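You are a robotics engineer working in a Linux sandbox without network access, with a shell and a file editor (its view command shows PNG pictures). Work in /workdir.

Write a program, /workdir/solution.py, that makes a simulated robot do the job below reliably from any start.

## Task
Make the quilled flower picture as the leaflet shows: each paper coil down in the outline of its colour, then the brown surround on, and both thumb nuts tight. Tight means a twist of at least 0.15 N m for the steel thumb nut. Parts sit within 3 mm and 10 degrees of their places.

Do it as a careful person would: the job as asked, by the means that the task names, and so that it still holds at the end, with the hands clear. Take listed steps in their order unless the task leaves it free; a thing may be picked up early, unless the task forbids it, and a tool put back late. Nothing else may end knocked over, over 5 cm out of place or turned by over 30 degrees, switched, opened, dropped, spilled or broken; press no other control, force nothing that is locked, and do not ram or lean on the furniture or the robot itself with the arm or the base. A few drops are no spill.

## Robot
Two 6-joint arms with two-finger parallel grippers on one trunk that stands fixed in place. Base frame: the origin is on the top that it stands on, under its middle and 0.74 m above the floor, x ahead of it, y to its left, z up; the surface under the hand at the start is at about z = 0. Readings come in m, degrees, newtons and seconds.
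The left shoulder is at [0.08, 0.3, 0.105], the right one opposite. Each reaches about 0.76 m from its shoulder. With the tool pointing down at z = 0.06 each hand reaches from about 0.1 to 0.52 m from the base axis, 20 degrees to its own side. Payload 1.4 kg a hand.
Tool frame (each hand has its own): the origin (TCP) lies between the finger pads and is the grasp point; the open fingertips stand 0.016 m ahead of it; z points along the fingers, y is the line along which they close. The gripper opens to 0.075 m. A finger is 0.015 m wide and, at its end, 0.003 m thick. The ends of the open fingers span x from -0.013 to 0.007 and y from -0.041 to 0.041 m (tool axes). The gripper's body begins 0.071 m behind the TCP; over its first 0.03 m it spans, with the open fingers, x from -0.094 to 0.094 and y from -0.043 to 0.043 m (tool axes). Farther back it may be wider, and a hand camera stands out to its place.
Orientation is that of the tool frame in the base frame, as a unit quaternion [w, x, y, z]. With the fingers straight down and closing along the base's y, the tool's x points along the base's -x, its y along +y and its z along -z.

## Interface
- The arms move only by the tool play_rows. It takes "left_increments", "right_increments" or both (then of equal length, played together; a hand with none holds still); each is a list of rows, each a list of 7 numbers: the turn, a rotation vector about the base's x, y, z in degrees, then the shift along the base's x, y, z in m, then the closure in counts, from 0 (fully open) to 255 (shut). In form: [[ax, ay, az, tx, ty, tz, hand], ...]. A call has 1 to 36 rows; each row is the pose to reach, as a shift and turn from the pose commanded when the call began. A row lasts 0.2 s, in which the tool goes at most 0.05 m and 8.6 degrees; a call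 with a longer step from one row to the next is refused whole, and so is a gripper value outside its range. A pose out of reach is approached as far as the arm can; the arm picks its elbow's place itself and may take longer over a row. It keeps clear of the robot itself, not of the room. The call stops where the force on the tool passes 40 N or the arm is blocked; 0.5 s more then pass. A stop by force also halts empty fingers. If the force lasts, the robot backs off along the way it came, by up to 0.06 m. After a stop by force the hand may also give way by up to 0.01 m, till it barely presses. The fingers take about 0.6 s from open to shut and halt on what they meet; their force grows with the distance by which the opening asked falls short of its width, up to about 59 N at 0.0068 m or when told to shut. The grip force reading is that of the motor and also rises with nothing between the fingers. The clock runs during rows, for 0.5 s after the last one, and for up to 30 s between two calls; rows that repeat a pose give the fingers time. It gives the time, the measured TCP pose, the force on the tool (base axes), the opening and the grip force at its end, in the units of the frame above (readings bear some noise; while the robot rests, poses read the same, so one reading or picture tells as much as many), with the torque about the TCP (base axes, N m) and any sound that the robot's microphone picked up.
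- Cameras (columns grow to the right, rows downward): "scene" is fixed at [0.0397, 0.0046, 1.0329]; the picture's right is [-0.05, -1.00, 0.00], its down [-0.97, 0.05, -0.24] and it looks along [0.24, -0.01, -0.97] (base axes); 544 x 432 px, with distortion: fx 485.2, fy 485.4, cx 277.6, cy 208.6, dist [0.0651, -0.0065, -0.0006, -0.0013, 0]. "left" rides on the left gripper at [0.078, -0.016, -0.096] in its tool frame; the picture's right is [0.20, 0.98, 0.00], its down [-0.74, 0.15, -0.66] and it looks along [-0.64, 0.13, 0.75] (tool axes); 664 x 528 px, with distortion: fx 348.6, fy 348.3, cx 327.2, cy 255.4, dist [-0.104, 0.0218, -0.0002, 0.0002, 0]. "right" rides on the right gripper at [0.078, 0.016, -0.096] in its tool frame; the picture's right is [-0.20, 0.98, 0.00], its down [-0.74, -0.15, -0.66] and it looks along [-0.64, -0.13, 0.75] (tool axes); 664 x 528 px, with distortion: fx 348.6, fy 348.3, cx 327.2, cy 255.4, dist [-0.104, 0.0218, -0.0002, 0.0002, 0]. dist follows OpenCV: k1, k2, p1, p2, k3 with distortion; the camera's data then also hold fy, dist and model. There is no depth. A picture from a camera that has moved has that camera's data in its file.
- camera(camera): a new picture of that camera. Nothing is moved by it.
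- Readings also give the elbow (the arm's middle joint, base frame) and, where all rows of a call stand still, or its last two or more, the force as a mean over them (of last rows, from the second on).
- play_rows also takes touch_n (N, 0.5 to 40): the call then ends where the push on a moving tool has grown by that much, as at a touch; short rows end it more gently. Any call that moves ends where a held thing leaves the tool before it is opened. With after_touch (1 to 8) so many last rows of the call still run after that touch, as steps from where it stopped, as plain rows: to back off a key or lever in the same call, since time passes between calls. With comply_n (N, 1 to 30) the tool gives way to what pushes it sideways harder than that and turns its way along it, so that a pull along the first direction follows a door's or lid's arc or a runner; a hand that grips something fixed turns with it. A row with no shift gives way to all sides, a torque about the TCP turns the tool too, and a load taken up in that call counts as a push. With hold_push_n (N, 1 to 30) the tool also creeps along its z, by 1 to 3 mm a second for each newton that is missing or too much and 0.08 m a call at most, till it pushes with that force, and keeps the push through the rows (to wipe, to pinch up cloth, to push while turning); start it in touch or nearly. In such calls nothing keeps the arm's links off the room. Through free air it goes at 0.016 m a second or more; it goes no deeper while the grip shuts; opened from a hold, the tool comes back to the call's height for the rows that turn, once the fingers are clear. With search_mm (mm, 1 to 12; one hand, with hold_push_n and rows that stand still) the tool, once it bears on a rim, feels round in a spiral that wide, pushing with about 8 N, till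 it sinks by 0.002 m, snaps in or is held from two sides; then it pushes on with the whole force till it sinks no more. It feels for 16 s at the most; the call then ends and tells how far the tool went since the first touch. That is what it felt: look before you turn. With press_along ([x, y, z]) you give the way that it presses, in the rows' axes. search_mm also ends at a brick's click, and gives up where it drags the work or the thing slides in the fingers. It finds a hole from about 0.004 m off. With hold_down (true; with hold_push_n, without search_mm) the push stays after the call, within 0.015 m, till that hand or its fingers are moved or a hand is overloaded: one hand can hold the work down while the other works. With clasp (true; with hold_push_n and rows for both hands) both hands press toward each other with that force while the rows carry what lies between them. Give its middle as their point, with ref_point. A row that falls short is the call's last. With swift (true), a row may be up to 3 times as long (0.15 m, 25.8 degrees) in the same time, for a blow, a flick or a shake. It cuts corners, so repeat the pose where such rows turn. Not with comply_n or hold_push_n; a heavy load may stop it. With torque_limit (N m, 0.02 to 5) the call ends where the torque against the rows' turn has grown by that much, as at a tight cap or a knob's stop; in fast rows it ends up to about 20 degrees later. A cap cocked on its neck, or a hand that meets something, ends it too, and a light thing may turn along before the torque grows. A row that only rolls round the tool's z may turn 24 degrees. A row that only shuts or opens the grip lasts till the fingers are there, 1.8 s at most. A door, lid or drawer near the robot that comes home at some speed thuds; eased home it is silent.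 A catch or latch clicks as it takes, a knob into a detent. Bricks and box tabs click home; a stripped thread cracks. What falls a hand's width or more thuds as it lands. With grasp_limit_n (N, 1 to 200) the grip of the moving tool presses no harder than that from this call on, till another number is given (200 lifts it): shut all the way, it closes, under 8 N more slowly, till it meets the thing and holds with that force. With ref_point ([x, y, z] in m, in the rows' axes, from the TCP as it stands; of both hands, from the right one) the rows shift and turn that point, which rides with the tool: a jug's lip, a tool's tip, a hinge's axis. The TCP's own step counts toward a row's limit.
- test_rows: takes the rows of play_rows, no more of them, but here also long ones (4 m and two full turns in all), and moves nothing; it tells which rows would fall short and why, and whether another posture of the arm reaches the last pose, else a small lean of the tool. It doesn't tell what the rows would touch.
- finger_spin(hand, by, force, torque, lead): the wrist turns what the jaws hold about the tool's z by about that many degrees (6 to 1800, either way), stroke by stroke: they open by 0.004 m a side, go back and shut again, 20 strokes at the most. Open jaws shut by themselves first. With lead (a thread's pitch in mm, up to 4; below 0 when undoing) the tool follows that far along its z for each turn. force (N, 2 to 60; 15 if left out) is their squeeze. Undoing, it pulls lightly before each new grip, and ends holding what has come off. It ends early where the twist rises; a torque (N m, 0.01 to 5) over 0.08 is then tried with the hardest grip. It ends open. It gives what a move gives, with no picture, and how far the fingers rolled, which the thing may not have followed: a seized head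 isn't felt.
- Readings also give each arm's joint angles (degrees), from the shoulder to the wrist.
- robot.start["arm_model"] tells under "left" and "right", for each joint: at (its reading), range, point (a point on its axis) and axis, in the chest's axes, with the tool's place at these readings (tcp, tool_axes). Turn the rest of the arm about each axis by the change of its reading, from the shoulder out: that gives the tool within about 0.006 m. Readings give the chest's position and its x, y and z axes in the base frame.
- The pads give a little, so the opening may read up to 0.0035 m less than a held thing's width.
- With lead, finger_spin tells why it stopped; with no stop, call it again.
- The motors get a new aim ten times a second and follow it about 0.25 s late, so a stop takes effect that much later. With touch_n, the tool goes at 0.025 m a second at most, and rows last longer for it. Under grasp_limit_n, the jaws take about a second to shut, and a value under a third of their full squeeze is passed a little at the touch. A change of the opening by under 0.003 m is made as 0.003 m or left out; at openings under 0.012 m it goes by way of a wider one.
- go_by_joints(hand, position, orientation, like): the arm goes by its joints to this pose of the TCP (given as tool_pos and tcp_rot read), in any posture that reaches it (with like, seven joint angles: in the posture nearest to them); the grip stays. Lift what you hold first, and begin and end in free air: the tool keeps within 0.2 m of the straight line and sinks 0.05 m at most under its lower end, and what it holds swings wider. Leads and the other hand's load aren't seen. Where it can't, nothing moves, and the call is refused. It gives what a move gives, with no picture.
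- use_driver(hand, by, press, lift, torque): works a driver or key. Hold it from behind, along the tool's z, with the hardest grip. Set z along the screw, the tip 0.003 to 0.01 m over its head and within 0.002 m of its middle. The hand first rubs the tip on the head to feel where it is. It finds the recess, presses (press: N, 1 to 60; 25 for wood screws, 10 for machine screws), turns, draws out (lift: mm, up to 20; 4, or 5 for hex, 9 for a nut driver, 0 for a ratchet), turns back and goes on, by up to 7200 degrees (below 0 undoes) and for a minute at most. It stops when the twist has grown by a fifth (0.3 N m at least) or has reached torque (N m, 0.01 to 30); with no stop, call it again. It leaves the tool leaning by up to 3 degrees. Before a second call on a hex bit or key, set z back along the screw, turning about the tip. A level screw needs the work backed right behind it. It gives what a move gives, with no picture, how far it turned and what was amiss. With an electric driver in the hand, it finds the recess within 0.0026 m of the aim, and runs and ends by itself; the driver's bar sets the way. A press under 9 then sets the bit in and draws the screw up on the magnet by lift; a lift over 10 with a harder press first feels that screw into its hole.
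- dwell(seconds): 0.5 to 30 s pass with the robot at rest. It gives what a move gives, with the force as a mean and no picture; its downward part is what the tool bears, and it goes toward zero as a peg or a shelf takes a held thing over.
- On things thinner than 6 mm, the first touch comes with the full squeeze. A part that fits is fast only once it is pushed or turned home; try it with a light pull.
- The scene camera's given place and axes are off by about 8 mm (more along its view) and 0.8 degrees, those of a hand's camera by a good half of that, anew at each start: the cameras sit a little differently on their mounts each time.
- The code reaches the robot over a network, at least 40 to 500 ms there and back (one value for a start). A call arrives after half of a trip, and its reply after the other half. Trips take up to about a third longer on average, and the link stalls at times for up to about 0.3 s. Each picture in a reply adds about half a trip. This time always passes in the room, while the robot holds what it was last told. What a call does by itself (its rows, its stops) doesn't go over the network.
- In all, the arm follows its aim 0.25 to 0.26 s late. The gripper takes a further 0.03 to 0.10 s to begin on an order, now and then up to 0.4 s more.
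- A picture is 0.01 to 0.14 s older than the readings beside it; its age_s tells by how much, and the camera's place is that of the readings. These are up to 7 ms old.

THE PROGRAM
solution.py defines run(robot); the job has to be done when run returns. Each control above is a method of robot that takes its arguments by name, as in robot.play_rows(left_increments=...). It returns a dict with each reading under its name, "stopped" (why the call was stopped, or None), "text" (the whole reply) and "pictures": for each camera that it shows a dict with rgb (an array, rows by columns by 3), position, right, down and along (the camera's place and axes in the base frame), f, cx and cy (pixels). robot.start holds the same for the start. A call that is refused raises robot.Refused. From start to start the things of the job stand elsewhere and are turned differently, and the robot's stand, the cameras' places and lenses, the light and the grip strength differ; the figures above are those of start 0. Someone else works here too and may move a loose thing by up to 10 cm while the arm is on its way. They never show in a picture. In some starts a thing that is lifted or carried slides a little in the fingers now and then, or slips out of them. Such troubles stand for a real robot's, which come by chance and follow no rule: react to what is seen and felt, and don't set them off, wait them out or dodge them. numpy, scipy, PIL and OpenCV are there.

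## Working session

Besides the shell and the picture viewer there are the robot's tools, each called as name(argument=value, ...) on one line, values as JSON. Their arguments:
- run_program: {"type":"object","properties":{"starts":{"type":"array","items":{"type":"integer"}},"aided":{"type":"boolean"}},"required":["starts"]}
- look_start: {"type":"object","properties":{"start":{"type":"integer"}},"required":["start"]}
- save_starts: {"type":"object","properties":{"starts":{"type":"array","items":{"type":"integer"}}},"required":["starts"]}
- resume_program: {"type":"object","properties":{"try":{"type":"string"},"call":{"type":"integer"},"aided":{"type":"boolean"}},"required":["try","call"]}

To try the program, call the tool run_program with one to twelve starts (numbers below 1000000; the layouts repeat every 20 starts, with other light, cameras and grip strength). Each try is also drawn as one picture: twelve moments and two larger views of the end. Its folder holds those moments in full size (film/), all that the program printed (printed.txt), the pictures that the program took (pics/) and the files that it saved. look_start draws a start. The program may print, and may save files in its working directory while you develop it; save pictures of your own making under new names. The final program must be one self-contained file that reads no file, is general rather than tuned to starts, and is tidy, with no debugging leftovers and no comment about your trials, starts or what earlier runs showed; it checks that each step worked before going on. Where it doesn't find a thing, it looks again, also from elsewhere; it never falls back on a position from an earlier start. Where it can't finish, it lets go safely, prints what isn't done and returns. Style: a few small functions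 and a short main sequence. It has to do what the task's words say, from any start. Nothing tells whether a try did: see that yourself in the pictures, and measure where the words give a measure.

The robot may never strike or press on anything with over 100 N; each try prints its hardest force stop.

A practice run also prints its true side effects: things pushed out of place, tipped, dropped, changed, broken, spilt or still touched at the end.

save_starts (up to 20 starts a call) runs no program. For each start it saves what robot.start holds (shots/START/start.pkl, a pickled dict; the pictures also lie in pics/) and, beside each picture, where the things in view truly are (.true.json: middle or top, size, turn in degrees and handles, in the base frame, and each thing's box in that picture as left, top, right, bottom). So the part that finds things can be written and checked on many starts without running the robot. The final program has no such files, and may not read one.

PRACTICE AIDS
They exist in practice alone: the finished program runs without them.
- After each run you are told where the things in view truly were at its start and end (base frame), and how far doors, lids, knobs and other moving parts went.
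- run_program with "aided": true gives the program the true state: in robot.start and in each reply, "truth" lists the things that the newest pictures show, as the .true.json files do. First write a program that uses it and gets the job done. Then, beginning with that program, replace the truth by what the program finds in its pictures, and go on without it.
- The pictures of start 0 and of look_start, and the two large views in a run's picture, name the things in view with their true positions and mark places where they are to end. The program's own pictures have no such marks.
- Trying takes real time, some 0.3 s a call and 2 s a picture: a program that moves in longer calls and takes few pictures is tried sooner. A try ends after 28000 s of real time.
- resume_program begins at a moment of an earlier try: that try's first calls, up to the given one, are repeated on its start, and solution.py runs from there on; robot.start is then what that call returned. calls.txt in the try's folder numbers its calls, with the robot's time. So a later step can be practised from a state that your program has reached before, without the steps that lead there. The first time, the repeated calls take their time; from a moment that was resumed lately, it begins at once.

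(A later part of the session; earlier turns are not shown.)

run_program(starts=[2,4,7,10], aided=true)

```text
start 2: the program ran to its end; ended at 625 s after 310 calls; force stops 1, the hardest at 41 N; side effects: none; picture: runs/012_start2/film.png
truly, at the start (base frame, m): centre coil middle [0.179, -0.087, 0.025], turned 81.0 degrees; petal coil middle [0.129, -0.168, 0.009], turned -91.0 degrees; petal coil middle [0.291, -0.196, 0.025], turned -147.0 degrees; petal coil middle [0.25, -0.071, 0.025], turned 175.0 degrees; petal coil middle [0.487, -0.208, 0.025], turned 53.0 degrees; petal coil middle [0.442, -0.298, 0.025], turned -170.0 degrees; leaf coil middle [0.408, -0.134, 0.025], turned -131.0 degrees; bud coil middle [0.211, -0.331, 0.009], turned 0.0 degrees; leaf coil middle [0.306, -0.308, 0.025], turned 45.0 degrees; bud coil middle [0.443, -0.012, 0.025], turned -120.0 degrees; picture surround middle [0.285, 0.35, 0.03], turned -90.0 degrees; steel thumb nut middle [0.351, -0.084, 0.023], turned 41.0 degrees; steel thumb nut middle [0.479, 0.19, 0.023], turned 132.0 degrees; quilling board middle [0.33, 0.085, 0.013], turned -90.0 degrees; picture panel middle [0.285, 0.085, 0.034], turned -90.0 degrees; quilling leaflet middle [0.613, 0.1, 0.133], turned -90.0 degrees
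truly, at the end (base frame, m): centre coil middle [0.179, -0.087, 0.025], turned 81.0 degrees; petal coil middle [0.129, -0.168, 0.009], turned -91.0 degrees; petal coil middle [0.291, -0.196, 0.025], turned -147.0 degrees; petal coil middle [0.25, -0.071, 0.025], turned 176.0 degrees; petal coil middle [0.487, -0.208, 0.025], turned 53.0 degrees; petal coil middle [0.442, -0.298, 0.025], turned -170.0 degrees; leaf coil middle [0.408, -0.134, 0.025], turned -131.0 degrees; bud coil middle [0.211, -0.331, 0.009], turned 0.0 degrees; leaf coil middle [0.306, -0.308, 0.025], turned 45.0 degrees; bud coil middle [0.26, 0.02, 0.037], turned 144.0 degrees; picture surround middle [0.291, 0.062, 0.038], turned -90.0 degrees; steel thumb nut middle [0.351, -0.084, 0.023], turned 41.0 degrees; steel thumb nut middle [0.296, 0.228, 0.023], turned -177.0 degrees; picture panel middle [0.285, 0.085, 0.034], turned -91.0 degrees; quilling board middle [0.33, 0.085, 0.013], turned -90.0 degrees; quilling leaflet middle [0.613, 0.1, 0.133], turned -90.0 degrees
1.1] [0.07, 0.03, 0.1] 5.0
[229]   nut 0.38 [  1.3 102.2  51.3] [-0.8 -1.3 -0.7 -0.1  0.  -0.3] [-0.7 -0.5 -0.8]
[231]   turned 7 66.0 [ 1.5  0.2  0.6 -0.1  0.1  0.8] [3.1, -0.4, -0.6] [0.01, 0.02, 0.03] 5.0
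[235]   nut 0.45 [  1.6 102.2  51.6] [-1.7 -1.7 -0.   0.  -0.2 -0.6] [-0.6 -0.4 -0.8]
[237]   turned 8 66.1 [ 1.5  0.7  0.3 -0.2 -0.1  0.8] [4.5, -2.5, 0.5] [0.01, 0.06, 0.02] 5.0
[241]   nut 0.44 [  1.7 102.3  51.5] [-1.  -1.6 -0.1  0.1 -0.1 -0.5] [-0.6 -0.3 -0.9]
[243]   turned 9 66.2 [ 2.   1.5  0.2 -0.2 -0.3  0.8] [3.8, -1.9, 0.7] [-0.01, 0.09, 0.06] 5.0
[247]   nut 0.53 [  2.  102.3  51.5] [-2.  -1.6 -0.5 -0.  -0.  -0.7] [-0.6 -0.2 -1. ]
[249]   turned 10 66.2 [1.4 1.5 0.3 0.1 0.  0.6] [2.6, -1.7, 0.2] [0.03, -0.11, 0.07] 5.0
[253]   nut 0.52 [  2.4 102.3  51.6] [-1.5 -1.7 -0.2 -0.   0.  -0.5] [-0.6 -0.1 -1. ]
[255]   turned 11 66.2 [ 1.6  1.5  0.2 -0.1 -0.2  0.8] [-2.9, 1.9, -1.0] [-0.09, -0.04, 0.06] 5.0
[259]   nut 0.55 [  2.6 102.2  51.9] [-0.1 -0.9 -0.2  0.  -0.1 -0.7] [-0.5 -0.1 -1. ]
[261]   turned 12 66.0 [ 1.7  0.7 -0.  -0.3 -0.1  1. ] [0.8, -0.3, 1.1] [0.01, -0.05, 0.01] 5.0
[265]   nut 0.46 [  2.  102.7  51.6] [-1.4 -1.3  0.2  0.1 -0.  -0.5] [-0.5  0.  -1.1]
[267]   turned 13 66.4 [ 1.7  1.5  0.7 -0.   0.2  0.6] [4.1, -1.8, 0.9] [0.0, 0.04, 0.1] 5.0
[271]   nut 0.49 [  2.4 102.7  51.6] [-1.3 -1.9 -0.2 -0.3  0.4 -0.7] [-0.5  0.1 -1.1]
[273]   turned 14 66.3 [ 1.8  0.7 -0.  -0.3 -0.2  0.8] [1.4, -1.8, 0.4] [0.01, -0.06, 0.1] 5.0
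[277]   nut 0.63 [  2.7 102.6  51.6] [-0.6 -1.4 -0.4 -0.1  0.3 -0.6] [-0.4  0.1 -1.1]
[279]   turned 15 66.0 [ 1.6  0.9 -0.1  0.   0.2  0.9] [3.3, -2.0, 0.8] [0.04, -0.05, 0.08] 5.0
[283]   nut 0.64 [  2.9 102.6  51.5] [-0.8 -1.4 -0.6 -0.   0.1 -0.6] [-0.4  0.2 -1.2]
[285]   turned 16 66.2 [ 1.3  0.   0.2 -0.6  0.3  0.9] [1.8, -1.4, -0.6] [0.01, -0.04, 0.09] 5.0
[289]   nut 0.43 [  2.5 102.8  51.5] [ 0.3 -1.3 -0.1 -0.   0.  -0.7] [-0.4  0.2 -1.2]
[291]   turned 17 65.7 [ 1.1  0.5 -0.2 -0.   0.1  1.1] [-2.1, 2.4, -0.1] [-0.02, -0.07, 0.12] 5.0
[295]   nut 0.41 [  2.3 103.1  51.5] [-0.5  0.1 -0.   0.1  0.1 -0.3] [-0.4  0.2 -1.2]
[297]   turned 18 66.0 [ 1.4  0.7  0.4 -0.1 -0.3  0.7] [3.0, -1.5, 1.5] [-0.05, -0.01, 0.01] 5.0
[301]   nut 0.58 [  2.8 102.9  51.5] [-0.8 -1.2 -0.2 -0.1  0.1 -0.4] [-0.4  0.2 -1.3]
[303]   turned 19 66.2 [ 1.3 -0.3 -0.1 -0.3 -0.2  0.5] [2.8, -2.5, 1.3] [0.04, 0.03, 0.06] 5.0
[307]   nut 0.48 [  2.5 103.   51.5] [-1.1 -0.4 -0.5 -0.1  0.  -0.4] [-0.3  0.2 -1.2]
[310] cpu 12 robot time 624.5

start 4: the program ran to its end; ended at 107 s after 56 calls; force stops 0; side effects: none; picture: runs/012_start4/film.png
truly, at the start (base frame, m): centre coil middle [0.178, -0.007, 0.009], turned 70.0 degrees; petal coil middle [0.225, -0.348, 0.025], turned -6.0 degrees; petal coil middle [0.496, -0.216, 0.025], turned -153.0 degrees; petal coil middle [0.192, -0.136, 0.009], turned -71.0 degrees; petal coil middle [0.345, -0.218, 0.025], turned -147.0 degrees; petal coil middle [0.358, -0.349, 0.025], turned 78.0 degrees; leaf coil middle [0.414, -0.167, 0.025], turned 47.0 degrees; bud coil middle [0.183, -0.25, 0.009], turned -106.0 degrees; leaf coil middle [0.501, -0.347, 0.025], turned -50.0 degrees; bud coil middle [0.513, -0.011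, 0.025], turned 120.0 degrees; picture surround middle [0.335, 0.3, 0.03], turned -90.0 degrees; steel thumb nut middle [0.515, -0.09, 0.023], turned 2.0 degrees; steel thumb nut middle [0.473, 0.141, 0.023], turned 71.0 degrees; quilling board middle [0.38, 0.035, 0.013], turned -90.0 degrees; picture panel middle [0.335, 0.035, 0.034], turned -90.0 degrees; orange t-shirt middle [0.394, 0.607, 0.038], its own corners (two of the hem, then the upper outer ends) [[0.35, 0.622, 0.005], [0.405, 0.625, 0.005], [0.493, 0.626, 0.005], [0.349, 0.555, 0.005]], the middle of its top edge [0.424, 0.605, 0.061], 19% lying open
truly, at the end (base frame, m): centre coil middle [0.178, -0.007, 0.009], turned 70.0 degrees; petal coil middle [0.225, -0.348, 0.025], turned -6.0 degrees; petal coil middle [0.496, -0.216, 0.025], turned -153.0 degrees; petal coil middle [0.192, -0.136, 0.009], turned -71.0 degrees; petal coil middle [0.345, -0.218, 0.025], turned -147.0 degrees; petal coil middle [0.358, -0.349, 0.025], turned 78.0 degrees; leaf coil middle [0.414, -0.167, 0.025], turned 47.0 degrees; bud coil middle [0.183, -0.25, 0.009], turned -106.0 degrees; leaf coil middle [0.501, -0.347, 0.025], turned -50.0 degrees; picture surround middle [0.338, 0.066, 0.042], turned -89.0 degrees; steel thumb nut middle [0.515, -0.09, 0.023], turned 2.0 degrees; picture panel middle [0.335, 0.035, 0.034], turned -90.0 degrees; quilling board middle [0.38, 0.035, 0.013], turned -90.0 degrees; quilling leaflet middle [0.665, 0.035, 0.133], turned -90.0 degrees
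[4] surround [-0.5  0.4  1.9  0.5  0.1  0.2]
[26] teal right final 0 [177.9 -46.3  25.2] 1 tilt 20
[30] in hand 0.62 [-0.4 -0.1  0.  -0.  -0.   0.9] free 0.64 [ 1.9  0.3 -2.3  0.   1.4 -0.6] at [ 2.1 -0.1 18.1] 17.0
[32] in hand 0.7 [ 0.  -0.   0.  -0.  -0.  -0.4] free 0.7 [ 1.1  0.2 -1.3 -0.   1.4 -0.2] at [ 2.2 -0.1 18.1] 17.0
[32]   off [ 0.9 -2.  22.  -0.2 -0.7  0. ] [0.7, -0.1, -0.1]
[34] in hand 0.64 [-0. -0.  0.  0. -0.  0.] free 0.64 [ 1.3  0.2 -1.5 -0.   1.4 -0.3] at [ 2.2 -0.1 18.1] 17.0
[34]   off [ 0.  -1.6 13.3 -0.2 -0.3  0.1] [1.2, 0.9, 0.6]
[36] in hand 0.61 [-0.   0.   0.  -0.  -0.   0.1] free 0.61 [ 1.4  0.3 -1.6 -0.   1.6 -0.2] at [ 2.1 -0.1 18.1] 17.0
[36]   off [ 0.1 -0.2  9.7 -0.2  0.   0.1] [-1.1, -1.6, -0.7]
[38] in hand 0.6 [-0.  -0.   0.  -0.   0.  -0.2] free 0.6 [ 1.3  0.2 -1.5  0.   1.4 -0.4] at [ 2.1 -0.1 18.1] 17.0
[38]   off [-0.3 -0.5  8.6 -0.2  0.   0. ] [0.1, 1.4, 0.6]
[40] in hand 0.61 [ 0.   0.   0.   0.  -0.  -0.2] free 0.61 [ 1.1  0.2 -1.2  0.1  1.3 -0.2] at [ 2.1 -0.1 18.1] 17.0
[40]   off [ 0.7  0.4  0.  -0.2 -0.1  0. ] [2.0, 2.2, 4.0]
[43]   seated 0.27 [-2.2  0.9  0.   0.   0.  -6.3] [ -0.9  -0.1  -0.9 -11.6  -3.9   0.1]
[43] left [ -0.  103.   12.7] [ -0.  103.   12.7   0.    0.    0. ]
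[47] surround 0.8 356 [ 0.3  0.3 -1.9 -0.5 -0.1 -0.4] [0.7 0.5 0.  0.  0.  0.4]
[53] opening 23.3
[55]   hole 0.99 [1.  0.2]
[55]   in hand 0.48 140 [ 0.4 -0.5  0.3]
Traceback (most recent call last):
  File "solution.py", line 1541, in run
    _run(_P) if STATE is None else resume(restored(_P))
    ~~~~^^^^
  File "solution.py", line 1458, in run
    lay_surround(bench)
    ~~~~~~~~~~~~^^^^^^^
  File "solution.py", line 1528, in g
    return f(bench, *a)
  File "solution.py", line 1380, in lay_surround
    arm.glide(hung(home, 34, 40) @ inv(held), 15)
    ~~~~~~~~~^^^^^^^^^^^^^^^^^^^^^^^^^^^^^^^^^^^^
  File "solution.py", line 625, in glide
    self.follow([tool], pace)
    ~~~~~~~~~~~^^^^^^^^^^^^^^
  File "solution.py", line 622, in follow
    self.play(part)
    ~~~~~~~~~^^^^^^
  File "solution.py", line 610, in play
    raise Setback(f"the {self.side} arm stopped: {reply['stopped'] or 'out of reach'}")
<run_path>.Setback: the left arm stopped: stopped in row 19 (left hand): the held thing left the tool; the commanded pose is now the measured one

[56] cpu 4 robot time 107.2

start 7: the program ran to its end; ended at 232 s after 151 calls; force stops 0; side effects: none; picture: runs/012_start7/film.png
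truly, at the start (base frame, m): centre coil middle [0.176, -0.003, 0.009], turned -139.0 degrees; petal coil middle [0.27, -0.065, 0.025], turned -50.0 degrees; petal coil middle [0.538, -0.063, 0.025], turned -38.0 degrees; petal coil middle [0.28, 0.008, 0.025], turned 48.0 degrees; petal coil middle [0.48, -0.043, 0.025], turned 77.0 degrees; petal coil middle [0.328, -0.133, 0.025], turned -92.0 degrees; leaf coil middle [0.393, -0.033, 0.025], turned 170.0 degrees; bud coil middle [0.206, -0.105, 0.009], turned 90.0 degrees; leaf coil middle [0.488, -0.158, 0.025], turned -95.0 degrees; bud coil middle [0.494, 0.077, 0.025], turned 118.0 degrees; picture surround middle [0.335, 0.45, 0.03], turned -90.0 degrees; steel thumb nut middle [0.525, 0.024, 0.023], turned -68.0 degrees; steel thumb nut middle [0.54, 0.24, 0.023], turned 113.0 degrees; quilling board middle [0.38, 0.185, 0.013], turned -90.0 degrees; picture panel middle [0.335, 0.185, 0.034], turned -90.0 degrees; quilling leaflet middle [0.665, 0.185, 0.133], turned -90.0 degrees
truly, at the end (base frame, m): centre coil middle [0.176, -0.003, 0.009], turned -139.0 degrees; petal coil middle [0.27, -0.065, 0.025], turned -50.0 degrees; petal coil middle [0.538, -0.063, 0.025], turned -38.0 degrees; petal coil middle [0.28, 0.008, 0.025], turned 48.0 degrees; petal coil middle [0.48, -0.043, 0.025], turned 77.0 degrees; petal coil middle [0.328, -0.133, 0.025], turned -92.0 degrees; leaf coil middle [0.393, -0.033, 0.025], turned 170.0 degrees; bud coil middle [0.206, -0.105, 0.009], turned 90.0 degrees; leaf coil middle [0.488, -0.158, 0.025], turned -95.0 degrees; bud coil middle [0.311, 0.12, 0.037], turned -134.0 degrees; picture surround middle [0.335, 0.186, 0.034], turned -90.0 degrees; steel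 thumb nut middle [0.343, 0.019, 0.023], turned -69.0 degrees; steel thumb nut middle [0.326, 0.264, 0.039], turned 2.0 degrees; picture panel middle [0.335, 0.186, 0.034], turned -90.0 degrees; quilling board middle [0.38, 0.185, 0.013], turned -90.0 degrees; quilling leaflet middle [0.665, 0.185, 0.133], turned -90.0 degrees
  0. ]
[88]   hole 0.92 [0. 0.]
[88]   in hand 0.56 198 [ 0.3 -0.9 -0.4]
[88] stage 3 1 [ 0.5 -0.5 -0.4] [-1.4 -0.5 -1.2] [2.1, -2.6, -0.4] [-0.4 -0.1  0. ]
[90]   hole 0.96 [-0.1 -0. ]
[90]   in hand 0.52 195 [-0.  -0.  -0.1]
[90] stage 3 1 [ 0.7 -0.1  0.4] [-0.2 -0.1 -0.8] [-2.6, 2.2, -1.6] [-0.4 -0.1  0. ]
[92]   hole 0.83 [0. 0.]
[92]   in hand 0.58 195 [0. 0. 0.]
[92] stage 4 1 [ 0.6 -0.   3.8] [-0.3 -0.   2.2] [3.2, -2.7, 6.9] [-0.4 -0.1  0. ]
[94]   hole 0.95 [ 0. -0.]
[94]   in hand 0.48 195 [-0.   0.1  0.1]
[94] stage 3 2 [0.6 0.4 0.1] [0.3 0.4 0.2] [-2.3, 0.7, -2.3] [-0.4 -0.1  0. ]
[96]   hole 0.68 [ 0.  -0.1]
[96]   in hand 0.56 197 [-0.2  0.6  0.2]
[96] stage 4 2 [0.1 0.9 3.8] [1.1 0.9 5.4] [4.6, -3.1, 7.5] [-0.4 -0.1  0.1]
[98]   hole 0.66 [-0.1 -0. ]
[98]   in hand 0.49 197 [-0.1 -0.1  0. ]
[98] stage 3 3 [-0.3  0.9 -2.4] [ 1.   0.9 -1.2] [1.4, -1.1, 0.9] [-0.4 -0.1  0.1]
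[100]   hole 0.93 [ 0. -0.]
[100]   in hand 0.52 198 [ 0.  -0.1  0.1]
[100] stage 3 3 [-0.2  0.6 -1. ] [ 1.6  0.6 -0.2] [-1.8, 0.6, -1.8] [-0.5 -0.1  0.1]
[102]   hole 0.95 [-0.1  0.1]
[102]   in hand 0.48 199 [-0.   0.2 -0. ]
[102] stage 3 3 [-0.7  0.5 -0.5] [ 0.1  0.5 -0.1] [-2.7, 1.0, -2.4] [-0.5 -0.1  0.1]
[104]   hole 0.04 [-3.7 -0. ]
[104]   in hand 0.49 200 [ 0.  -0.1  0. ]
[104] stage 4 3 [-0.5  0.7  1.7] [0.1 0.7 2.2] [1.4, -0.7, -0.9] [-0.5 -0.1  0.1]
[106]   hole -0.25 [ 0.3 -0.2]
[106]   in hand 0.48 200 [ 0.3 -0.5 -0. ]
[106] stage 5 3 [0.  0.6 1.6] [-0.   0.6  0.2] [2.8, -1.9, 2.9] [-0.5 -0.1  0.1]
[110] surround 0.68 336 [ 0.4  0.5 -0.2 -0.1 -0.   0. ] [2.5 1.2 1.1 1.  1.2 0.7]
[110]   laid [ 0.4  0.5 -0.2 -0.1 -0.   0. ]
[115] steel left final 0 [205.6  54.4  22.2] 0 tilt 0
[118] in hand 0.96 [-0.6  0.3  0.  -0.   0.   9. ] free 0.98 [  5.1  -0.9  -7.   -0.5  -1.2 -12.3] at [-1.7  0.3 12.2] 23.6
[122] in hand -0.04 [-0.2  0.6  0.   0.   0.   0.1] free 0.01 [-0.9  0.1 -5.5  0.5  3.5 -0.4] at [-1.9  0.9 12.2] 23.6
[122] the steel part can't be seen in the hand
[127] steel left final 0 [ -0.4 108.5  45.8] 0 tilt 0
[131] in hand 0.54 [-0.3  0.7  0.   0.  -0.   5.1] free 0.54 [ 0.3 -0.2 -2.1  0.6 -9.9 -4.6] at [-1.8  0.7 12.2] 23.5
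[133] in hand 0.12 [-6.   1.3  0.  -0.  -0.  -0.3] free 0.15 [ 6.3  0.1 -7.9  0.8 -0.4 -0.4] at [-7.8  2.  12.2] 23.4
[133] the steel part can't be seen in the hand
[136] the steel part is not where it was
[139] the steel part is not where it was
[145] steel left relay 0.0 [ 192.3 -161.2   22.2] 0 tilt 30
[151] cpu 11 robot time 231.8

start 10: the program ran to its end; ended at 363 s after 197 calls; force stops 0; side effects: none; picture: runs/012_start10/film.png
truly, at the start (base frame, m): centre coil middle [0.175, -0.109, 0.009], turned 175.0 degrees; petal coil middle [0.232, -0.33, 0.025], turned -95.0 degrees; petal coil middle [0.441, -0.197, 0.025], turned -177.0 degrees; petal coil middle [0.261, -0.16, 0.025], turned -41.0 degrees; petal coil middle [0.523, -0.233, 0.025], turned -56.0 degrees; petal coil middle [0.518, -0.292, 0.025], turned 51.0 degrees; leaf coil middle [0.42, -0.14, 0.025], turned -20.0 degrees; bud coil middle [0.183, -0.297, 0.009], turned -104.0 degrees; leaf coil middle [0.331, -0.219, 0.025], turned -106.0 degrees; bud coil middle [0.522, -0.162, 0.025], turned -117.0 degrees; picture surround middle [0.335, 0.3, 0.03], turned -90.0 degrees; steel thumb nut middle [0.52, -0.086, 0.023], turned 60.0 degrees; steel thumb nut middle [0.477, 0.187, 0.023], turned 125.0 degrees; quilling board middle [0.38, 0.035, 0.013], turned -90.0 degrees; picture panel middle [0.335, 0.035, 0.034], turned -90.0 degrees; orange t-shirt middle [0.394, 0.607, 0.038], its own corners (two of the hem, then the upper outer ends) [[0.35, 0.622, 0.005], [0.405, 0.625, 0.005], [0.493, 0.626, 0.005], [0.349, 0.555, 0.005]], the middle of its top edge [0.424, 0.605, 0.061], 19% lying open
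truly, at the end (base frame, m): centre coil middle [0.175, -0.109, 0.009], turned 175.0 degrees; petal coil middle [0.232, -0.33, 0.025], turned -95.0 degrees; petal coil middle [0.441, -0.197, 0.025], turned -177.0 degrees; petal coil middle [0.261, -0.16, 0.025], turned -41.0 degrees; petal coil middle [0.523, -0.233, 0.025], turned -56.0 degrees; petal coil middle [0.518, -0.292, 0.025], turned 51.0 degrees; leaf coil middle [0.42, -0.14, 0.025], turned -20.0 degrees; bud coil middle [0.183, -0.297, 0.009], turned -104.0 degrees; leaf coil middle [0.331, -0.219, 0.025], turned -106.0 degrees; bud coil middle [0.312, -0.03, 0.039], turned 178.0 degrees; picture surround middle [0.336, 0.035, 0.034], turned -90.0 degrees; steel thumb nut middle [0.52, -0.086, 0.023], turned 60.0 degrees; steel thumb nut middle [0.337, 0.139, 0.047], turned 152.0 degrees; picture panel middle [0.336, 0.036, 0.034], turned -91.0 degrees; quilling board middle [0.38, 0.035, 0.013], turned -90.0 degrees; quilling leaflet middle [0.668, 0.059, 0.133], turned -92.0 degrees
nut 0.92 [ -0.1 102.6  53.2] [-2.4 -1.6 -0.5  0.2 -0.1 -0.5] [-0.5  0.  -0.6]
[122]   turned 2 71.0 [ 1.7  2.4 -0.2  0.2  0.   0.5] [3.9, -1.8, -0.9] [0.04, 0.05, 0.08] 23.7
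[126]   nut 0.95 [  0.2 102.9  52.5] [-1.5 -1.9 -0.6  0.1 -0.  -0.3] [-0.5  0.1 -0.7]
[128]   turned 3 70.9 [ 1.3  1.9  0.4  0.2 -0.1  0.5] [4.0, -3.4, 0.7] [0.08, 0.16, 0.08] 23.7
[132]   nut 0.56 [  0.1 103.2  51.9] [-1.2 -1.7 -0.8  0.  -0.2 -0.4] [-0.4  0.1 -0.7]
[134]   turned 4 70.7 [1.6 1.8 0.1 0.3 0.2 0.7] [2.4, -3.2, -0.1] [0.07, -0.14, 0.07] 23.9
[138]   nut 0.99 [  0.3 103.2  51.7] [-0.9 -0.8 -0.7 -0.1  0.2 -0.6] [-0.4  0.2 -0.7]
[140]   turned 5 70.6 [ 1.1  1.  -0.3  0.1  0.2  0.9] [3.8, -2.5, -0.1] [0.05, -0.02, 0.13] 23.9
[144]   nut 0.82 [  0.6 103.2  51.3] [-0.4 -0.6 -0.1 -0.1  0.1 -0.4] [-0.3  0.3 -0.7]
[146]   turned 6 70.5 [ 0.8  0.5 -0.   0.4 -0.1  0.6] [1.7, -1.6, 0.5] [-0.01, 0.06, 0.1] 23.7
[150]   nut 0.66 [  0.6 103.3  50.8] [-1.4 -0.2 -0.2  0.2  0.1 -0.4] [-0.3  0.3 -0.7]
[152]   turned 7 70.7 [ 0.9  1.  -0.1  0.1  0.1  0.6] [2.8, -1.7, 2.3] [-0.02, 0.03, 0.04] 23.9
[156]   nut 0.81 [  0.8 103.3  50.4] [-0.7 -0.1 -0.1  0.1  0.3 -0.2] [-0.3  0.3 -0.7]
[158]   turned 8 70.7 [ 0.5  0.4 -0.  -0.1  0.1  0.5] [3.2, -1.7, 1.7] [-0.05, 0.07, 0.06] 23.9
[162]   nut 0.76 [  0.7 103.3  49.9] [-1.1 -0.4 -0.4 -0.1  0.2 -0.3] [-0.2  0.4 -0.7]
[164]   turned 9 70.6 [ 0.9  0.7  0.3  0.2 -0.1  0.6] [1.2, -1.8, 1.0] [0.08, 0.09, 0.06] 23.7
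[168]   nut 0.37 [  1.  103.2  49.6] [-0.9 -0.1 -0.5 -0.   0.1 -0.1] [-0.2  0.4 -0.7]
[170]   turned 10 70.7 [ 0.8  0.6 -0.2 -0.1  0.2  0.7] [-0.7, 0.6, -1.6] [-0.11, -0.2, 0.06] 23.7
[174]   nut 0.64 [  0.8 103.4  49.1] [-1.1  0.  -0.6  0.   0.4 -0.6] [-0.1  0.4 -0.7]
[176]   turned 11 70.4 [0.8 0.7 0.6 0.3 0.3 0.9] [0.0, 0.7, 0.2] [-0.1, -0.25, 0.1] 23.9
[180]   nut 0.86 [  0.8 103.3  48.4] [-0.6 -1.  -0.2 -0.   0.1 -0.4] [-0.1  0.4 -0.7]
[182]   turned 12 70.7 [0.7 1.3 0.1 0.1 0.1 0.5] [3.8, -3.8, 2.6] [0.14, 0.14, 0.07] 23.7
[186]   nut 0.83 [  0.7 103.4  47.9] [-0.3 -0.8 -0.  -0.1  0.1 -0.3] [-0.   0.4 -0.7]
[188]   turned 13 69.2 [-0.1 -1.2 -0.  -0.7  0.2  2.1] [1.8, -3.7, 3.8] [0.04, 0.17, 0.31] 23.7
[192]   nut 0.56 [  0.7 103.5  47.3] [ 0.3 -0.6 -0.  -0.1  0.1 -0.6] [-0.   0.5 -0.7]
[194]    stop stopped in row 3 (left hand): the torque grew by the amount asked; the commanded pose is now the measured one
[194]   turned 14 -67.5 [ -0.9  -3.4   0.2   0.5  -0.  153.1] [2.3, -0.5, 1.7] [0.0, 0.03, -0.09] 23.7
[197] cpu 8 robot time 362.7
```

```bash
cd /workdir && ls && wc -l src/*.py && cat src/a_geometry.py src/b_vision.py
```

```text
__pycache__
base.py
build.sh
dbg.py
dev.py
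ds.py
e1.py
e2.py
e3.py
ed.py
exp1.py
good.pkl
kin.py
mk.sh
mont.py
old_explore.py
pics
poses.pkl
quill.py
replay.py
runs
shots
show.py
solution.py
src
src_v1
start0
t1.py
t10.py
t11.py
t12.py
t13.py
t14.py
t15.py
t16.py
t17.py
t18.py
t19.py
t2.py
t20.py
t21.py
t22.py
t23.py
t24.py
t25.py
t26.py
t27.py
t28.py
t29.py
t3.py
t30.py
t31.py
t32.py
t33.py
t34.py
t35.py
t36.py
t37.py
t38.py
t39.py
t4.py
t5.py
t6.py
t7.py
t8.py
t9.py
tr.py
v
vis.py
  209 src/a_geometry.py
  190 src/b_vision.py
  265 src/c_arm.py
  122 src/d_things.py
  238 src/e_bench.py
  157 src/f_plan.py
  280 src/g_acts.py
 1461 total
"""Makes the quilled flower picture: ten coils, the surround, two thumb nuts.

Lengths are in mm and angles in degrees. Poses are 4x4 matrices, often stacks of them. The world
frame lies on the table under the middle of the picture panel, with x away from the robot and z up.
The arms read their own place poorly, so every hand picture is matched to the board's grid and the
flower's outlines, and a Kalman filter learns from that where each hand truly is.
"""
from collections import namedtuple

import cv2
import numpy as np
from numpy.linalg import inv, norm
from scipy.spatial.transform import Rotation

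X, Y, Z = AXES = np.eye(3)
COMPASS = np.column_stack([f(np.arange(20) * np.pi / 10) for f in (np.cos, np.sin)])


# ---------------------------------------------------------------- poses

def pose(place=(0, 0, 0), turn=(0, 0, 0)):
    """Poses from places and rotation vectors."""
    place, turn = np.broadcast_arrays(np.asarray(place, float), np.asarray(turn, float))
    T = np.zeros(place.shape[:-1] + (4, 4))
    T[..., :3, :3] = Rotation.from_rotvec(np.radians(turn.reshape(-1, 3))).as_matrix().reshape(place.shape + (3,))
    T[..., :3, 3] = place
    T[..., 3, 3] = 1
    return T


def about(axis, angle):
    return pose(turn=np.multiply.outer(angle, axis))


def frame(place, x, y, z):
    T = pose(place)
    T[:3, :3] = Rotation.from_matrix(np.column_stack([x, y, z])).as_matrix()
    return T


def nudge(T, twist):
    """T shifted by twist[:3] and turned about its own origin by twist[3:], both in world axes."""
    twist = np.asarray(twist, float)
    moved = pose(turn=twist[..., 3:]) @ T
    moved[..., :3, 3] = T[..., :3, 3] + twist[..., :3]
    return moved


def gap(T, U):
    """The twist that takes T to U."""
    R = U[..., :3, :3] @ np.swapaxes(T[..., :3, :3], -1, -2)
    turn = Rotation.from_matrix(R.reshape(-1, 3, 3)).as_rotvec(degrees=True)
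    return np.concatenate([U[..., :3, 3] - T[..., :3, 3], turn.reshape(R.shape[:-1])], -1)


def carried(T, points):
    return points @ np.swapaxes(T[..., :3, :3], -1, -2) + T[..., None, :3, 3]


def unit(v):
    return v / (norm(v, axis=-1, keepdims=True) + 1e-12)


def slant(T, direction=Z):
    """The angle between the z axis of T and a direction."""
    return np.degrees(np.arccos(np.clip(T[..., :3, 2] @ direction, -1, 1)))


def lattice(*axes):
    return np.stack(np.meshgrid(*axes, indexing="ij"), -1).reshape(-1, len(axes)).astype(float)


def rectangle(x0, x1, y0, y1):
    return np.array([(x0, y0), (x1, y0), (x1, y1), (x0, y1)], float)


def at_height(points, z):
    return np.column_stack([points, np.full(len(points), float(z))])


def closed(polygon):
    return np.vstack([polygon, polygon[:1]])


# ---------------------------------------------------------------- the things of the job

STEP, BRIGHT_LINE, DARK_LINE = (-1, 0, 1), (-.5, 1, -.5), (.5, -1, .5)


def edge(curve, kind, spacing, side=None, flank=0.1):
    """Marks along a curve: a point, one a little ahead, one to the (brighter) side, and the kind."""
    curve = np.asarray(curve, float)
    run = np.r_[0, np.cumsum(norm(np.diff(curve, axis=0), axis=1))]
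    count = max(1, round(run[-1] / spacing))
    stops = (np.arange(count) + .5) * run[-1] / count
    here, ahead = (np.column_stack([np.interp(stops + d, run, c) for c in curve.T]) for d in (0, .2))
    across = unit(np.cross(Z, ahead - here)) if side is None else np.asarray(side)
    return np.stack([here, ahead, here + flank * across, np.tile(kind, (count, 1))], 1)


def hole_marks(centre, radius, z):
    return edge(closed(at_height(centre + radius * COMPASS[::-1], z)), STEP, .5)


class Shape:
    """A prism along z whose outline may be pointed at its -x and +x ends."""

    def __init__(self, length, width, height, points=(.5, .5), turns=0, phase=0, inset=.55):
        self.length, self.width, self.height, self.points = length, width, height, points
        self.turns, self.phase, self.inset = turns, phase, inset
        self.round = length == width
        self.belly = length / 2 * (points[0] - points[1]) / sum(points)
        self.twists = np.arange(0, 360, 30 if self.round else 180 if points[0] == points[1] else 360)
        ring = self.outline(np.arange(24) * np.pi / 12)
        self.corners = np.vstack([at_height(ring, -height / 2), at_height(ring, height / 2)])

    def outline(self, t, inset=0.0):
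        a, b = self.points
        bulge = ((1 + np.cos(t)) * (a + b) / (2 * a)) ** a * ((1 - np.cos(t)) * (a + b) / (2 * b)) ** b
        return np.column_stack([(self.length / 2 - inset) * np.cos(t),
                                (self.width / 2 - inset) * np.sign(np.sin(t)) * bulge])

    def rim(self, offset):
        """The 14-sided wall that stands round a coil on the panel."""
        corners = self.outline(np.arange(14) * np.pi / 7)
        normals = unit(np.roll(corners, -1, 0) - corners)[:, ::-1] * (1, -1)
        mitres = unit(normals + np.roll(normals, 1, 0))
        return corners + offset * mitres / (mitres * normals).sum(1, keepdims=True)

    def face(self, side):
        """Marks on the upper (1) or lower (-1) face: a coil's spiral or a nut's hole."""
        if not self.turns:
            return hole_marks((0, 0), 3, side * self.height / 2)
        t = np.linspace(.6, self.turns - .4, 400)
        spiral = self.outline(self.phase + 2 * np.pi * t, self.inset) * (.06 + .94 * t / self.turns)[:, None]
        return edge(at_height(spiral, side * self.height / 2), BRIGHT_LINE, self.width / 20, flank=.9)


CENTRE = Shape(24, 24, 17, turns=4)
PETAL = Shape(40, 24, 17, (.835, .477), turns=4, phase=np.pi, inset=.85)
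LEAF = Shape(46, 18, 17, (.58, .58), turns=3, inset=.4)
BUD = Shape(18, 18, 17, turns=3)
NUT = Shape(24.4, 24.4, 14)
SHAPES = dict(yellow=CENTRE, orange=PETAL, red=PETAL, blue=PETAL, purple=PETAL, pink=PETAL,
              green=LEAF, teal=BUD, steel=NUT)

BOARD_TOP, BATTEN_TOP, PANEL_TOP, RIM_TOP, SURROUND_TOP, STUD_TOP = 16, 24, 28, 35, 40, 52
BOARD, PANEL = rectangle(-120, 210, -400, 400), rectangle(-105, 105, -115, 115)
WINDOW = rectangle(-89, 89, -90, 90)
STUDS = np.array([(0, 103.), (0, -103.)])
Slot = namedtuple("Slot", "colour pose")


def slot(colour, x, y, yaw, out=0.0):
    return Slot(colour, pose((x, y, PANEL_TOP + SHAPES[colour].height / 2), yaw * Z) @ pose(out * X))


FLOWER = [slot("yellow", 20, 0, 90),
          slot("orange", 20, 0, -72, 41.5), slot("red", 20, 0, 0, 41.5), slot("blue", 20, 0, 72, 41.5),
          slot("purple", 20, 0, 144, 41.5), slot("pink", 20, 0, -144, 41.5),
          slot("green", -61.5, -31.06, -70), slot("green", -61.5, 31.06, 70),
          slot("teal", -24.3, -66.1, 90), slot("teal", -24.3, 66.1, 90)]
STEMS = [((5, 0), (-85.5, 0)), ((-45, 0), (-28, 55)), ((-45, 0), (-28, -55))]


def rim_of(place, offset, z):
    return at_height(carried(place.pose, at_height(SHAPES[place.colour].rim(offset), 0))[:, :2], z)


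GRID = [((x, -385), (x, 385)) for x in range(-105, 196, 50)] + [((-105, y), (195, y)) for y in range(-375, 376, 50)]
GRID_MARKS = np.vstack([edge(at_height(np.array(line) - .4, BOARD_TOP), BRIGHT_LINE, 6.25, flank=.8) for line in GRID])
PANEL_MARKS = np.vstack([edge(closed(at_height(PANEL, PANEL_TOP)), STEP, 5)]
                        + [edge(at_height(np.array(line), PANEL_TOP), DARK_LINE, 4, flank=2) for line in STEMS]
                        + [edge(closed(rim_of(place, 3, RIM_TOP)), STEP, 3.5) for place in FLOWER])


# ---------------------------------------------------------------- the hand

TIP = 15.7
FINGER = ((0, 2.9), (6, 3.8), (12, 4.8), (20, 6.3), (30, 9), (40, 18), (55, 31), (72, 35))


def finger(side, opening):
    """Points on a finger in the tool frame; FINGER gives its thickness by the height over its tip."""
    return np.array([(x, side * (opening / 2 + y), TIP - h) for h, thick in FINGER for y in (0, thick)
                     for x in np.linspace(-6 - .77 * min(h, 60), 6.1 - .6 * max(y - 9, 0), 3 + h // 12)])


def finger_marks(opening):
    """The finger edges that the hand's camera sees against the background."""
    marks, h = [], np.linspace(1, 30, 8)
    for s in (1, -1):
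        y = s * opening / 2
        outer = np.column_stack([6.1 + 0 * h, y + s * (2.84 + .139 * h + .0015 * h * h), TIP - h])
        marks += [edge(outer, STEP, 2, s * Y), edge([(-6.8, y, TIP - 1), (-29.1, y, TIP - 30)], STEP, 2.5, -s * Y),
                  edge([(4.5, y, TIP), (-4.5, y, TIP)], STEP, 1.8, -s * Y),
                  edge([(6.1, y + s * .8, TIP), (6.1, y + s * 2, TIP)], STEP, .4, Z)]
    return np.vstack(marks)


PALM = lattice(np.linspace(-94, 14, 5), np.linspace(-62, 62, 6), (-50, -95))
WRIST = lattice((-80, -44, -8), (-36, 0, 36), (-140, -200))
LENS = lattice((45, 76, 106), (-30, 0, 30), (-88, -126))


def hand(opening):
    return np.vstack([finger(1, opening), finger(-1, opening), PALM, WRIST, LENS])


# ---------------------------------------------------------------- pictures

HUES = dict(red=(340, 369, .6), pink=(8, 45, .16), purple=(41, 100, .35), blue=(110, 162, .3), teal=(162, 205, .35),
            green=(205, 260, .35), yellow=(260, 303, .68), orange=(300, 340, .66))
BOARD_CHROMA, SURROUND_REDNESS = np.array([.2, -.16]), .27


def sample(image, pixels):
    if not pixels.size:
        return np.zeros(pixels.shape[:-1] + image.shape[2:])
    flat = np.ascontiguousarray(pixels, np.float32).reshape(-1, pixels.shape[-2], 2)
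    found = cv2.remap(image, flat, None, cv2.INTER_LINEAR, borderMode=cv2.BORDER_REPLICATE)
    return found.reshape(pixels.shape[:-1] + image.shape[2:])


def disc(diameter):
    return cv2.getStructuringElement(cv2.MORPH_ELLIPSE, (int(diameter) | 1,) * 2)


class View:
    """A picture, its camera's pose, and a mask of what the hand hides in it."""

    def __init__(self, picture, tint=(0, 0)):
        self.rgb = np.asarray(picture["rgb"], np.float32)
        self.log = np.log(self.rgb + 20)
        self.grey = np.log(self.rgb.mean(2) + 10)
        self.pose = frame(1000 * np.array(picture["position"]), picture["right"], picture["down"], picture["along"])
        self.focal = np.array([picture["f"], picture.get("fy", picture["f"])])
        self.middle = np.array([picture["cx"], picture["cy"]])
        self.distortion = np.array(picture.get("dist", np.zeros(5)), float)
        self.hidden = np.zeros(self.grey.shape, np.uint8)
        soft = np.log(cv2.GaussianBlur(self.rgb, (0, 0), .7) + 8)
        self.tint = np.asarray(tint, np.float32)
        self.chroma = soft[..., ::2] - soft[..., 1:2] - self.tint

    def project(self, points, camera=None):
        local = carried(inv(self.pose if camera is None else camera), points)
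        flat = np.clip(local[..., :2] / np.maximum(local[..., 2:], 1), -4, 4)
        k1, k2, p1, p2, k3 = self.distortion
        r2 = np.minimum((flat * flat).sum(-1, keepdims=True), 2.5)
        bent = flat * (1 + r2 * (k1 + r2 * (k2 + r2 * k3)) + 2 * (flat * (p2, p1)).sum(-1, keepdims=True))
        return (bent + r2 * (p2, p1)) * self.focal + self.middle

    def rays(self, pixels):
        flat = cv2.undistortPoints(((np.asarray(pixels, float) - self.middle) / self.focal).reshape(-1, 1, 2),
                                   np.eye(3), self.distortion)
        return at_height(flat[:, 0], 1) @ self.pose[:3, :3].T

    def on_level(self, pixels, z):
        rays = self.rays(pixels)
        return self.pose[:3, 3] + rays * ((z - self.pose[2, 3]) / np.minimum(rays[:, 2], -1e-3))[:, None]

    def scale(self, point):
        """Pixels per mm at a point."""
        return self.focal[0] / max((point - self.pose[:3, 3]) @ self.pose[:3, 2], 40)

    def sees(self, points, border=5):
        pixels = self.project(points)
        inside = ((pixels > border) & (pixels < np.array(self.grey.shape[::-1]) - border)).all(-1)
        return inside & (sample(self.hidden, pixels) == 0)

    def cover(self, mask, points, margin):
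        """Paints the convex hull of the points into a mask."""
        hull = cv2.convexHull(np.round(self.project(points)).astype(np.int32))
        cv2.fillConvexPoly(mask, hull, 1)
        cv2.polylines(mask, [hull], True, 1, max(1, int(2 * margin)))

    def coloured(self, colour, enough=1.0):
        """A mask of a colour; HUES gives its range of hue and its least strength."""
        low, high, least = np.minimum(HUES[colour], (np.inf, np.inf, enough))
        strength, hue = cv2.cartToPolar(*cv2.split(self.chroma), angleInDegrees=True)
        least = np.interp(self.grey, (3.4, 4.5, 5.2), (least + .3, least, least * .8))
        return (((hue - low) % 360 < high - low) & (strength > least) & (self.hidden == 0)).astype(np.uint8)


def blobs(mask, thinnest):
    """The pixels of each patch of a mask, without specks and lines."""
    mask = cv2.morphologyEx(mask, cv2.MORPH_CLOSE, disc(thinnest))
    count, labels = cv2.connectedComponents(cv2.morphologyEx(mask, cv2.MORPH_OPEN, disc(thinnest)))
    return [np.argwhere(labels == i)[:, ::-1] for i in range(1, count)]


# ---------------------------------------------------------------- fitting models to pictures

def spread(shift, turn):
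    return np.diag(np.r_[np.broadcast_to(shift, 3), np.broadcast_to(turn, 3)].astype(float))


def settle(misses, start, doubt, guess=None, rounds=6, soft=2.0):
    """Robust Gauss-Newton on poses near their starts; doubt is a root of the prior covariance.

    Gives the poses, their steps from the start in units of doubt, those steps' covariance and the cost."""
    step = np.zeros(start.shape[:-2] + (6,)) if guess is None else guess
    probes = np.vstack([np.zeros(6), .01 * np.eye(6)])
    for _ in range(rounds):
        miss = misses(nudge(start[..., None, :, :], (step[..., None, :] + probes) @ np.swapaxes(doubt, -1, -2)))
        slope = (miss[..., 1:, :] - miss[..., :1, :]) / .01
        weighted = slope / (1 + (miss[..., :1, :] / soft) ** 2)
        covariance = inv(weighted @ np.swapaxes(slope, -1, -2) + np.eye(6))
        step = step - (covariance @ (weighted @ miss[..., 0, :, None] + step[..., None]))[..., 0]
    best = nudge(start, (doubt @ step[..., None])[..., 0])
    cost = soft ** 2 * np.log1p((misses(best) / soft) ** 2).sum(-1) + (step ** 2).sum(-1)
    return best, step, covariance, cost


def profiles(image, pixels, kinds, reach):
    """How well each mark matches the picture at a row of offsets across it."""
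    normal = unit(pixels[1] - pixels[0])[:, ::-1] * (-1, 1)
    flank = ((pixels[2] - pixels[0]) * normal).sum(1)
    normal *= np.where(flank < 0, -1, 1)[:, None]
    offsets = np.arange(-2 * round(reach), 2 * round(reach) + 1) / 2
    across = offsets + np.multiply.outer([-1, 0, 1], np.abs(flank) + 1)[..., None]
    values = sample(image, pixels[0][:, None] + across[..., None] * normal[:, None])
    match = (values * kinds.T[..., None]).sum(0)
    return normal, offsets, match, match - np.abs(kinds[:, 1:2] * (values[0] - values[2])) / 2


def best_shift(normal, offsets, strength):
    """The picture shift under which most marks find their like."""
    ticks = np.arange(-offsets[-1], offsets[-1] + .1, max(1, offsets[-1] / 14))
    shifts = lattice(ticks, ticks)
    shifts = shifts[norm(shifts, axis=1) <= offsets[-1]]
    table = cv2.GaussianBlur(np.clip(strength, 0, .4), (0, 1), 1 + offsets[-1] / 6)
    columns = np.round(2 * (shifts @ normal.T + offsets[-1])).astype(int)
    return shifts[table[np.arange(len(normal)), columns].sum(1).argmax()]


Fit = namedtuple("Fit", "pose covariance found score")


def track(image, project, marks, start, doubt, reach, window=3):
    """Fits a pose so that project(pose, points) lays the marks onto the picture's edges and lines."""
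    best, step, rows = start, None, np.arange(len(marks))
    for stage, span in enumerate((reach + window, window, 3, 2)):
        pixels = np.stack([project(best, marks[:, i]) for i in range(3)])
        normal, offsets, match, strength = profiles(image, pixels, marks[:, 3], span)
        expected = normal @ best_shift(normal, offsets, strength) if stage == 0 else np.zeros(len(marks))
        near = np.abs(offsets - expected[:, None]) <= min(window, span)
        peak = np.clip(np.where(near, match, -9).argmax(1), 1, len(offsets) - 2)
        before, top, after = (match[rows, peak + i] for i in (-1, 0, 1))
        offset = offsets[peak] + np.clip((after - before) / (4 * (2 * top - before - after) + 1e-6), -.5, .5)
        found = (strength[rows, peak] > .07) & (top >= np.maximum(before, after))
        weight = found / (.3 * np.sqrt(max(1, found.sum() / 80)) * (2.5, 1.5, 1, 1)[stage])
        aim = pixels[0] + offset[:, None] * normal
        best, step, covariance, _ = settle(lambda T: ((project(T, marks[:, 0]) - aim) * normal).sum(-1) * weight,
                                           start, doubt, step, 3, weight.max() * (2.5, 1, .6, .5)[stage] + 1e-6)
    pixels = np.stack([project(best, marks[:, i]) for i in range(3)])
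    found &= np.abs(((pixels[0] - aim) * normal).sum(-1)) < .8
    match = profiles(image, pixels, marks[:, 3], 0)[2]
    return Fit(best, doubt @ covariance @ doubt.T, found, np.tanh(match / .25).mean())


def track_thing(view, marks, start, doubt, reach, image=None, window=2):
    """Fits the pose of a thing by those of its marks that are in sight."""
    seen = view.sees(carried(start, marks[:, 0]))
    if seen.sum() < 25:
        return Fit(start, doubt @ doubt.T, np.zeros(1, bool), 0.0)
    return track(view.grey if image is None else image, lambda T, points: view.project(carried(T, points)),
                 marks[seen], start, doubt, reach * view.scale(start[:3, 3]), window)


def track_face(view, shape, start, doubt, reach):
    side = np.sign(start[:3, 2] @ (view.pose[:3, 3] - start[:3, 3]))
    return track_thing(view, shape.face(side), start, doubt, reach)


def find_flower(view):
    """The camera's pose in the world from the flower's coloured patches, or None."""
    patches = []
    for colour in HUES:
        for blob in blobs(view.coloured(colour, .45), 4 * view.scale(np.zeros(3)) + 1):
            spot = view.on_level(blob.mean(0), RIM_TOP)[0]
            if 60 < len(blob) / view.scale(spot) ** 2 < 1100:
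                patches += [(spot[:2] - place.pose[:2, 3], place.pose[:3, 3] - 5 * Z, blob.mean(0))
                            for place in FLOWER if place.colour == colour]
    if not patches:
        return None
    origins, places, pixels = map(np.array, zip(*patches))
    agree = max(norm(origins[:, None] - origins, axis=2) < 20, key=sum)
    if agree.sum() < 6:
        return None
    start = pose(-np.r_[np.median(origins[agree], 0), 0]) @ view.pose
    noise = view.scale(np.r_[origins[agree][0], PANEL_TOP])

    def misses(T):
        return (view.project(places[agree], T) - pixels[agree]).reshape(T.shape[:-2] + (-1,)) / noise

    return settle(misses, start, spread(25, 4))[0]
```

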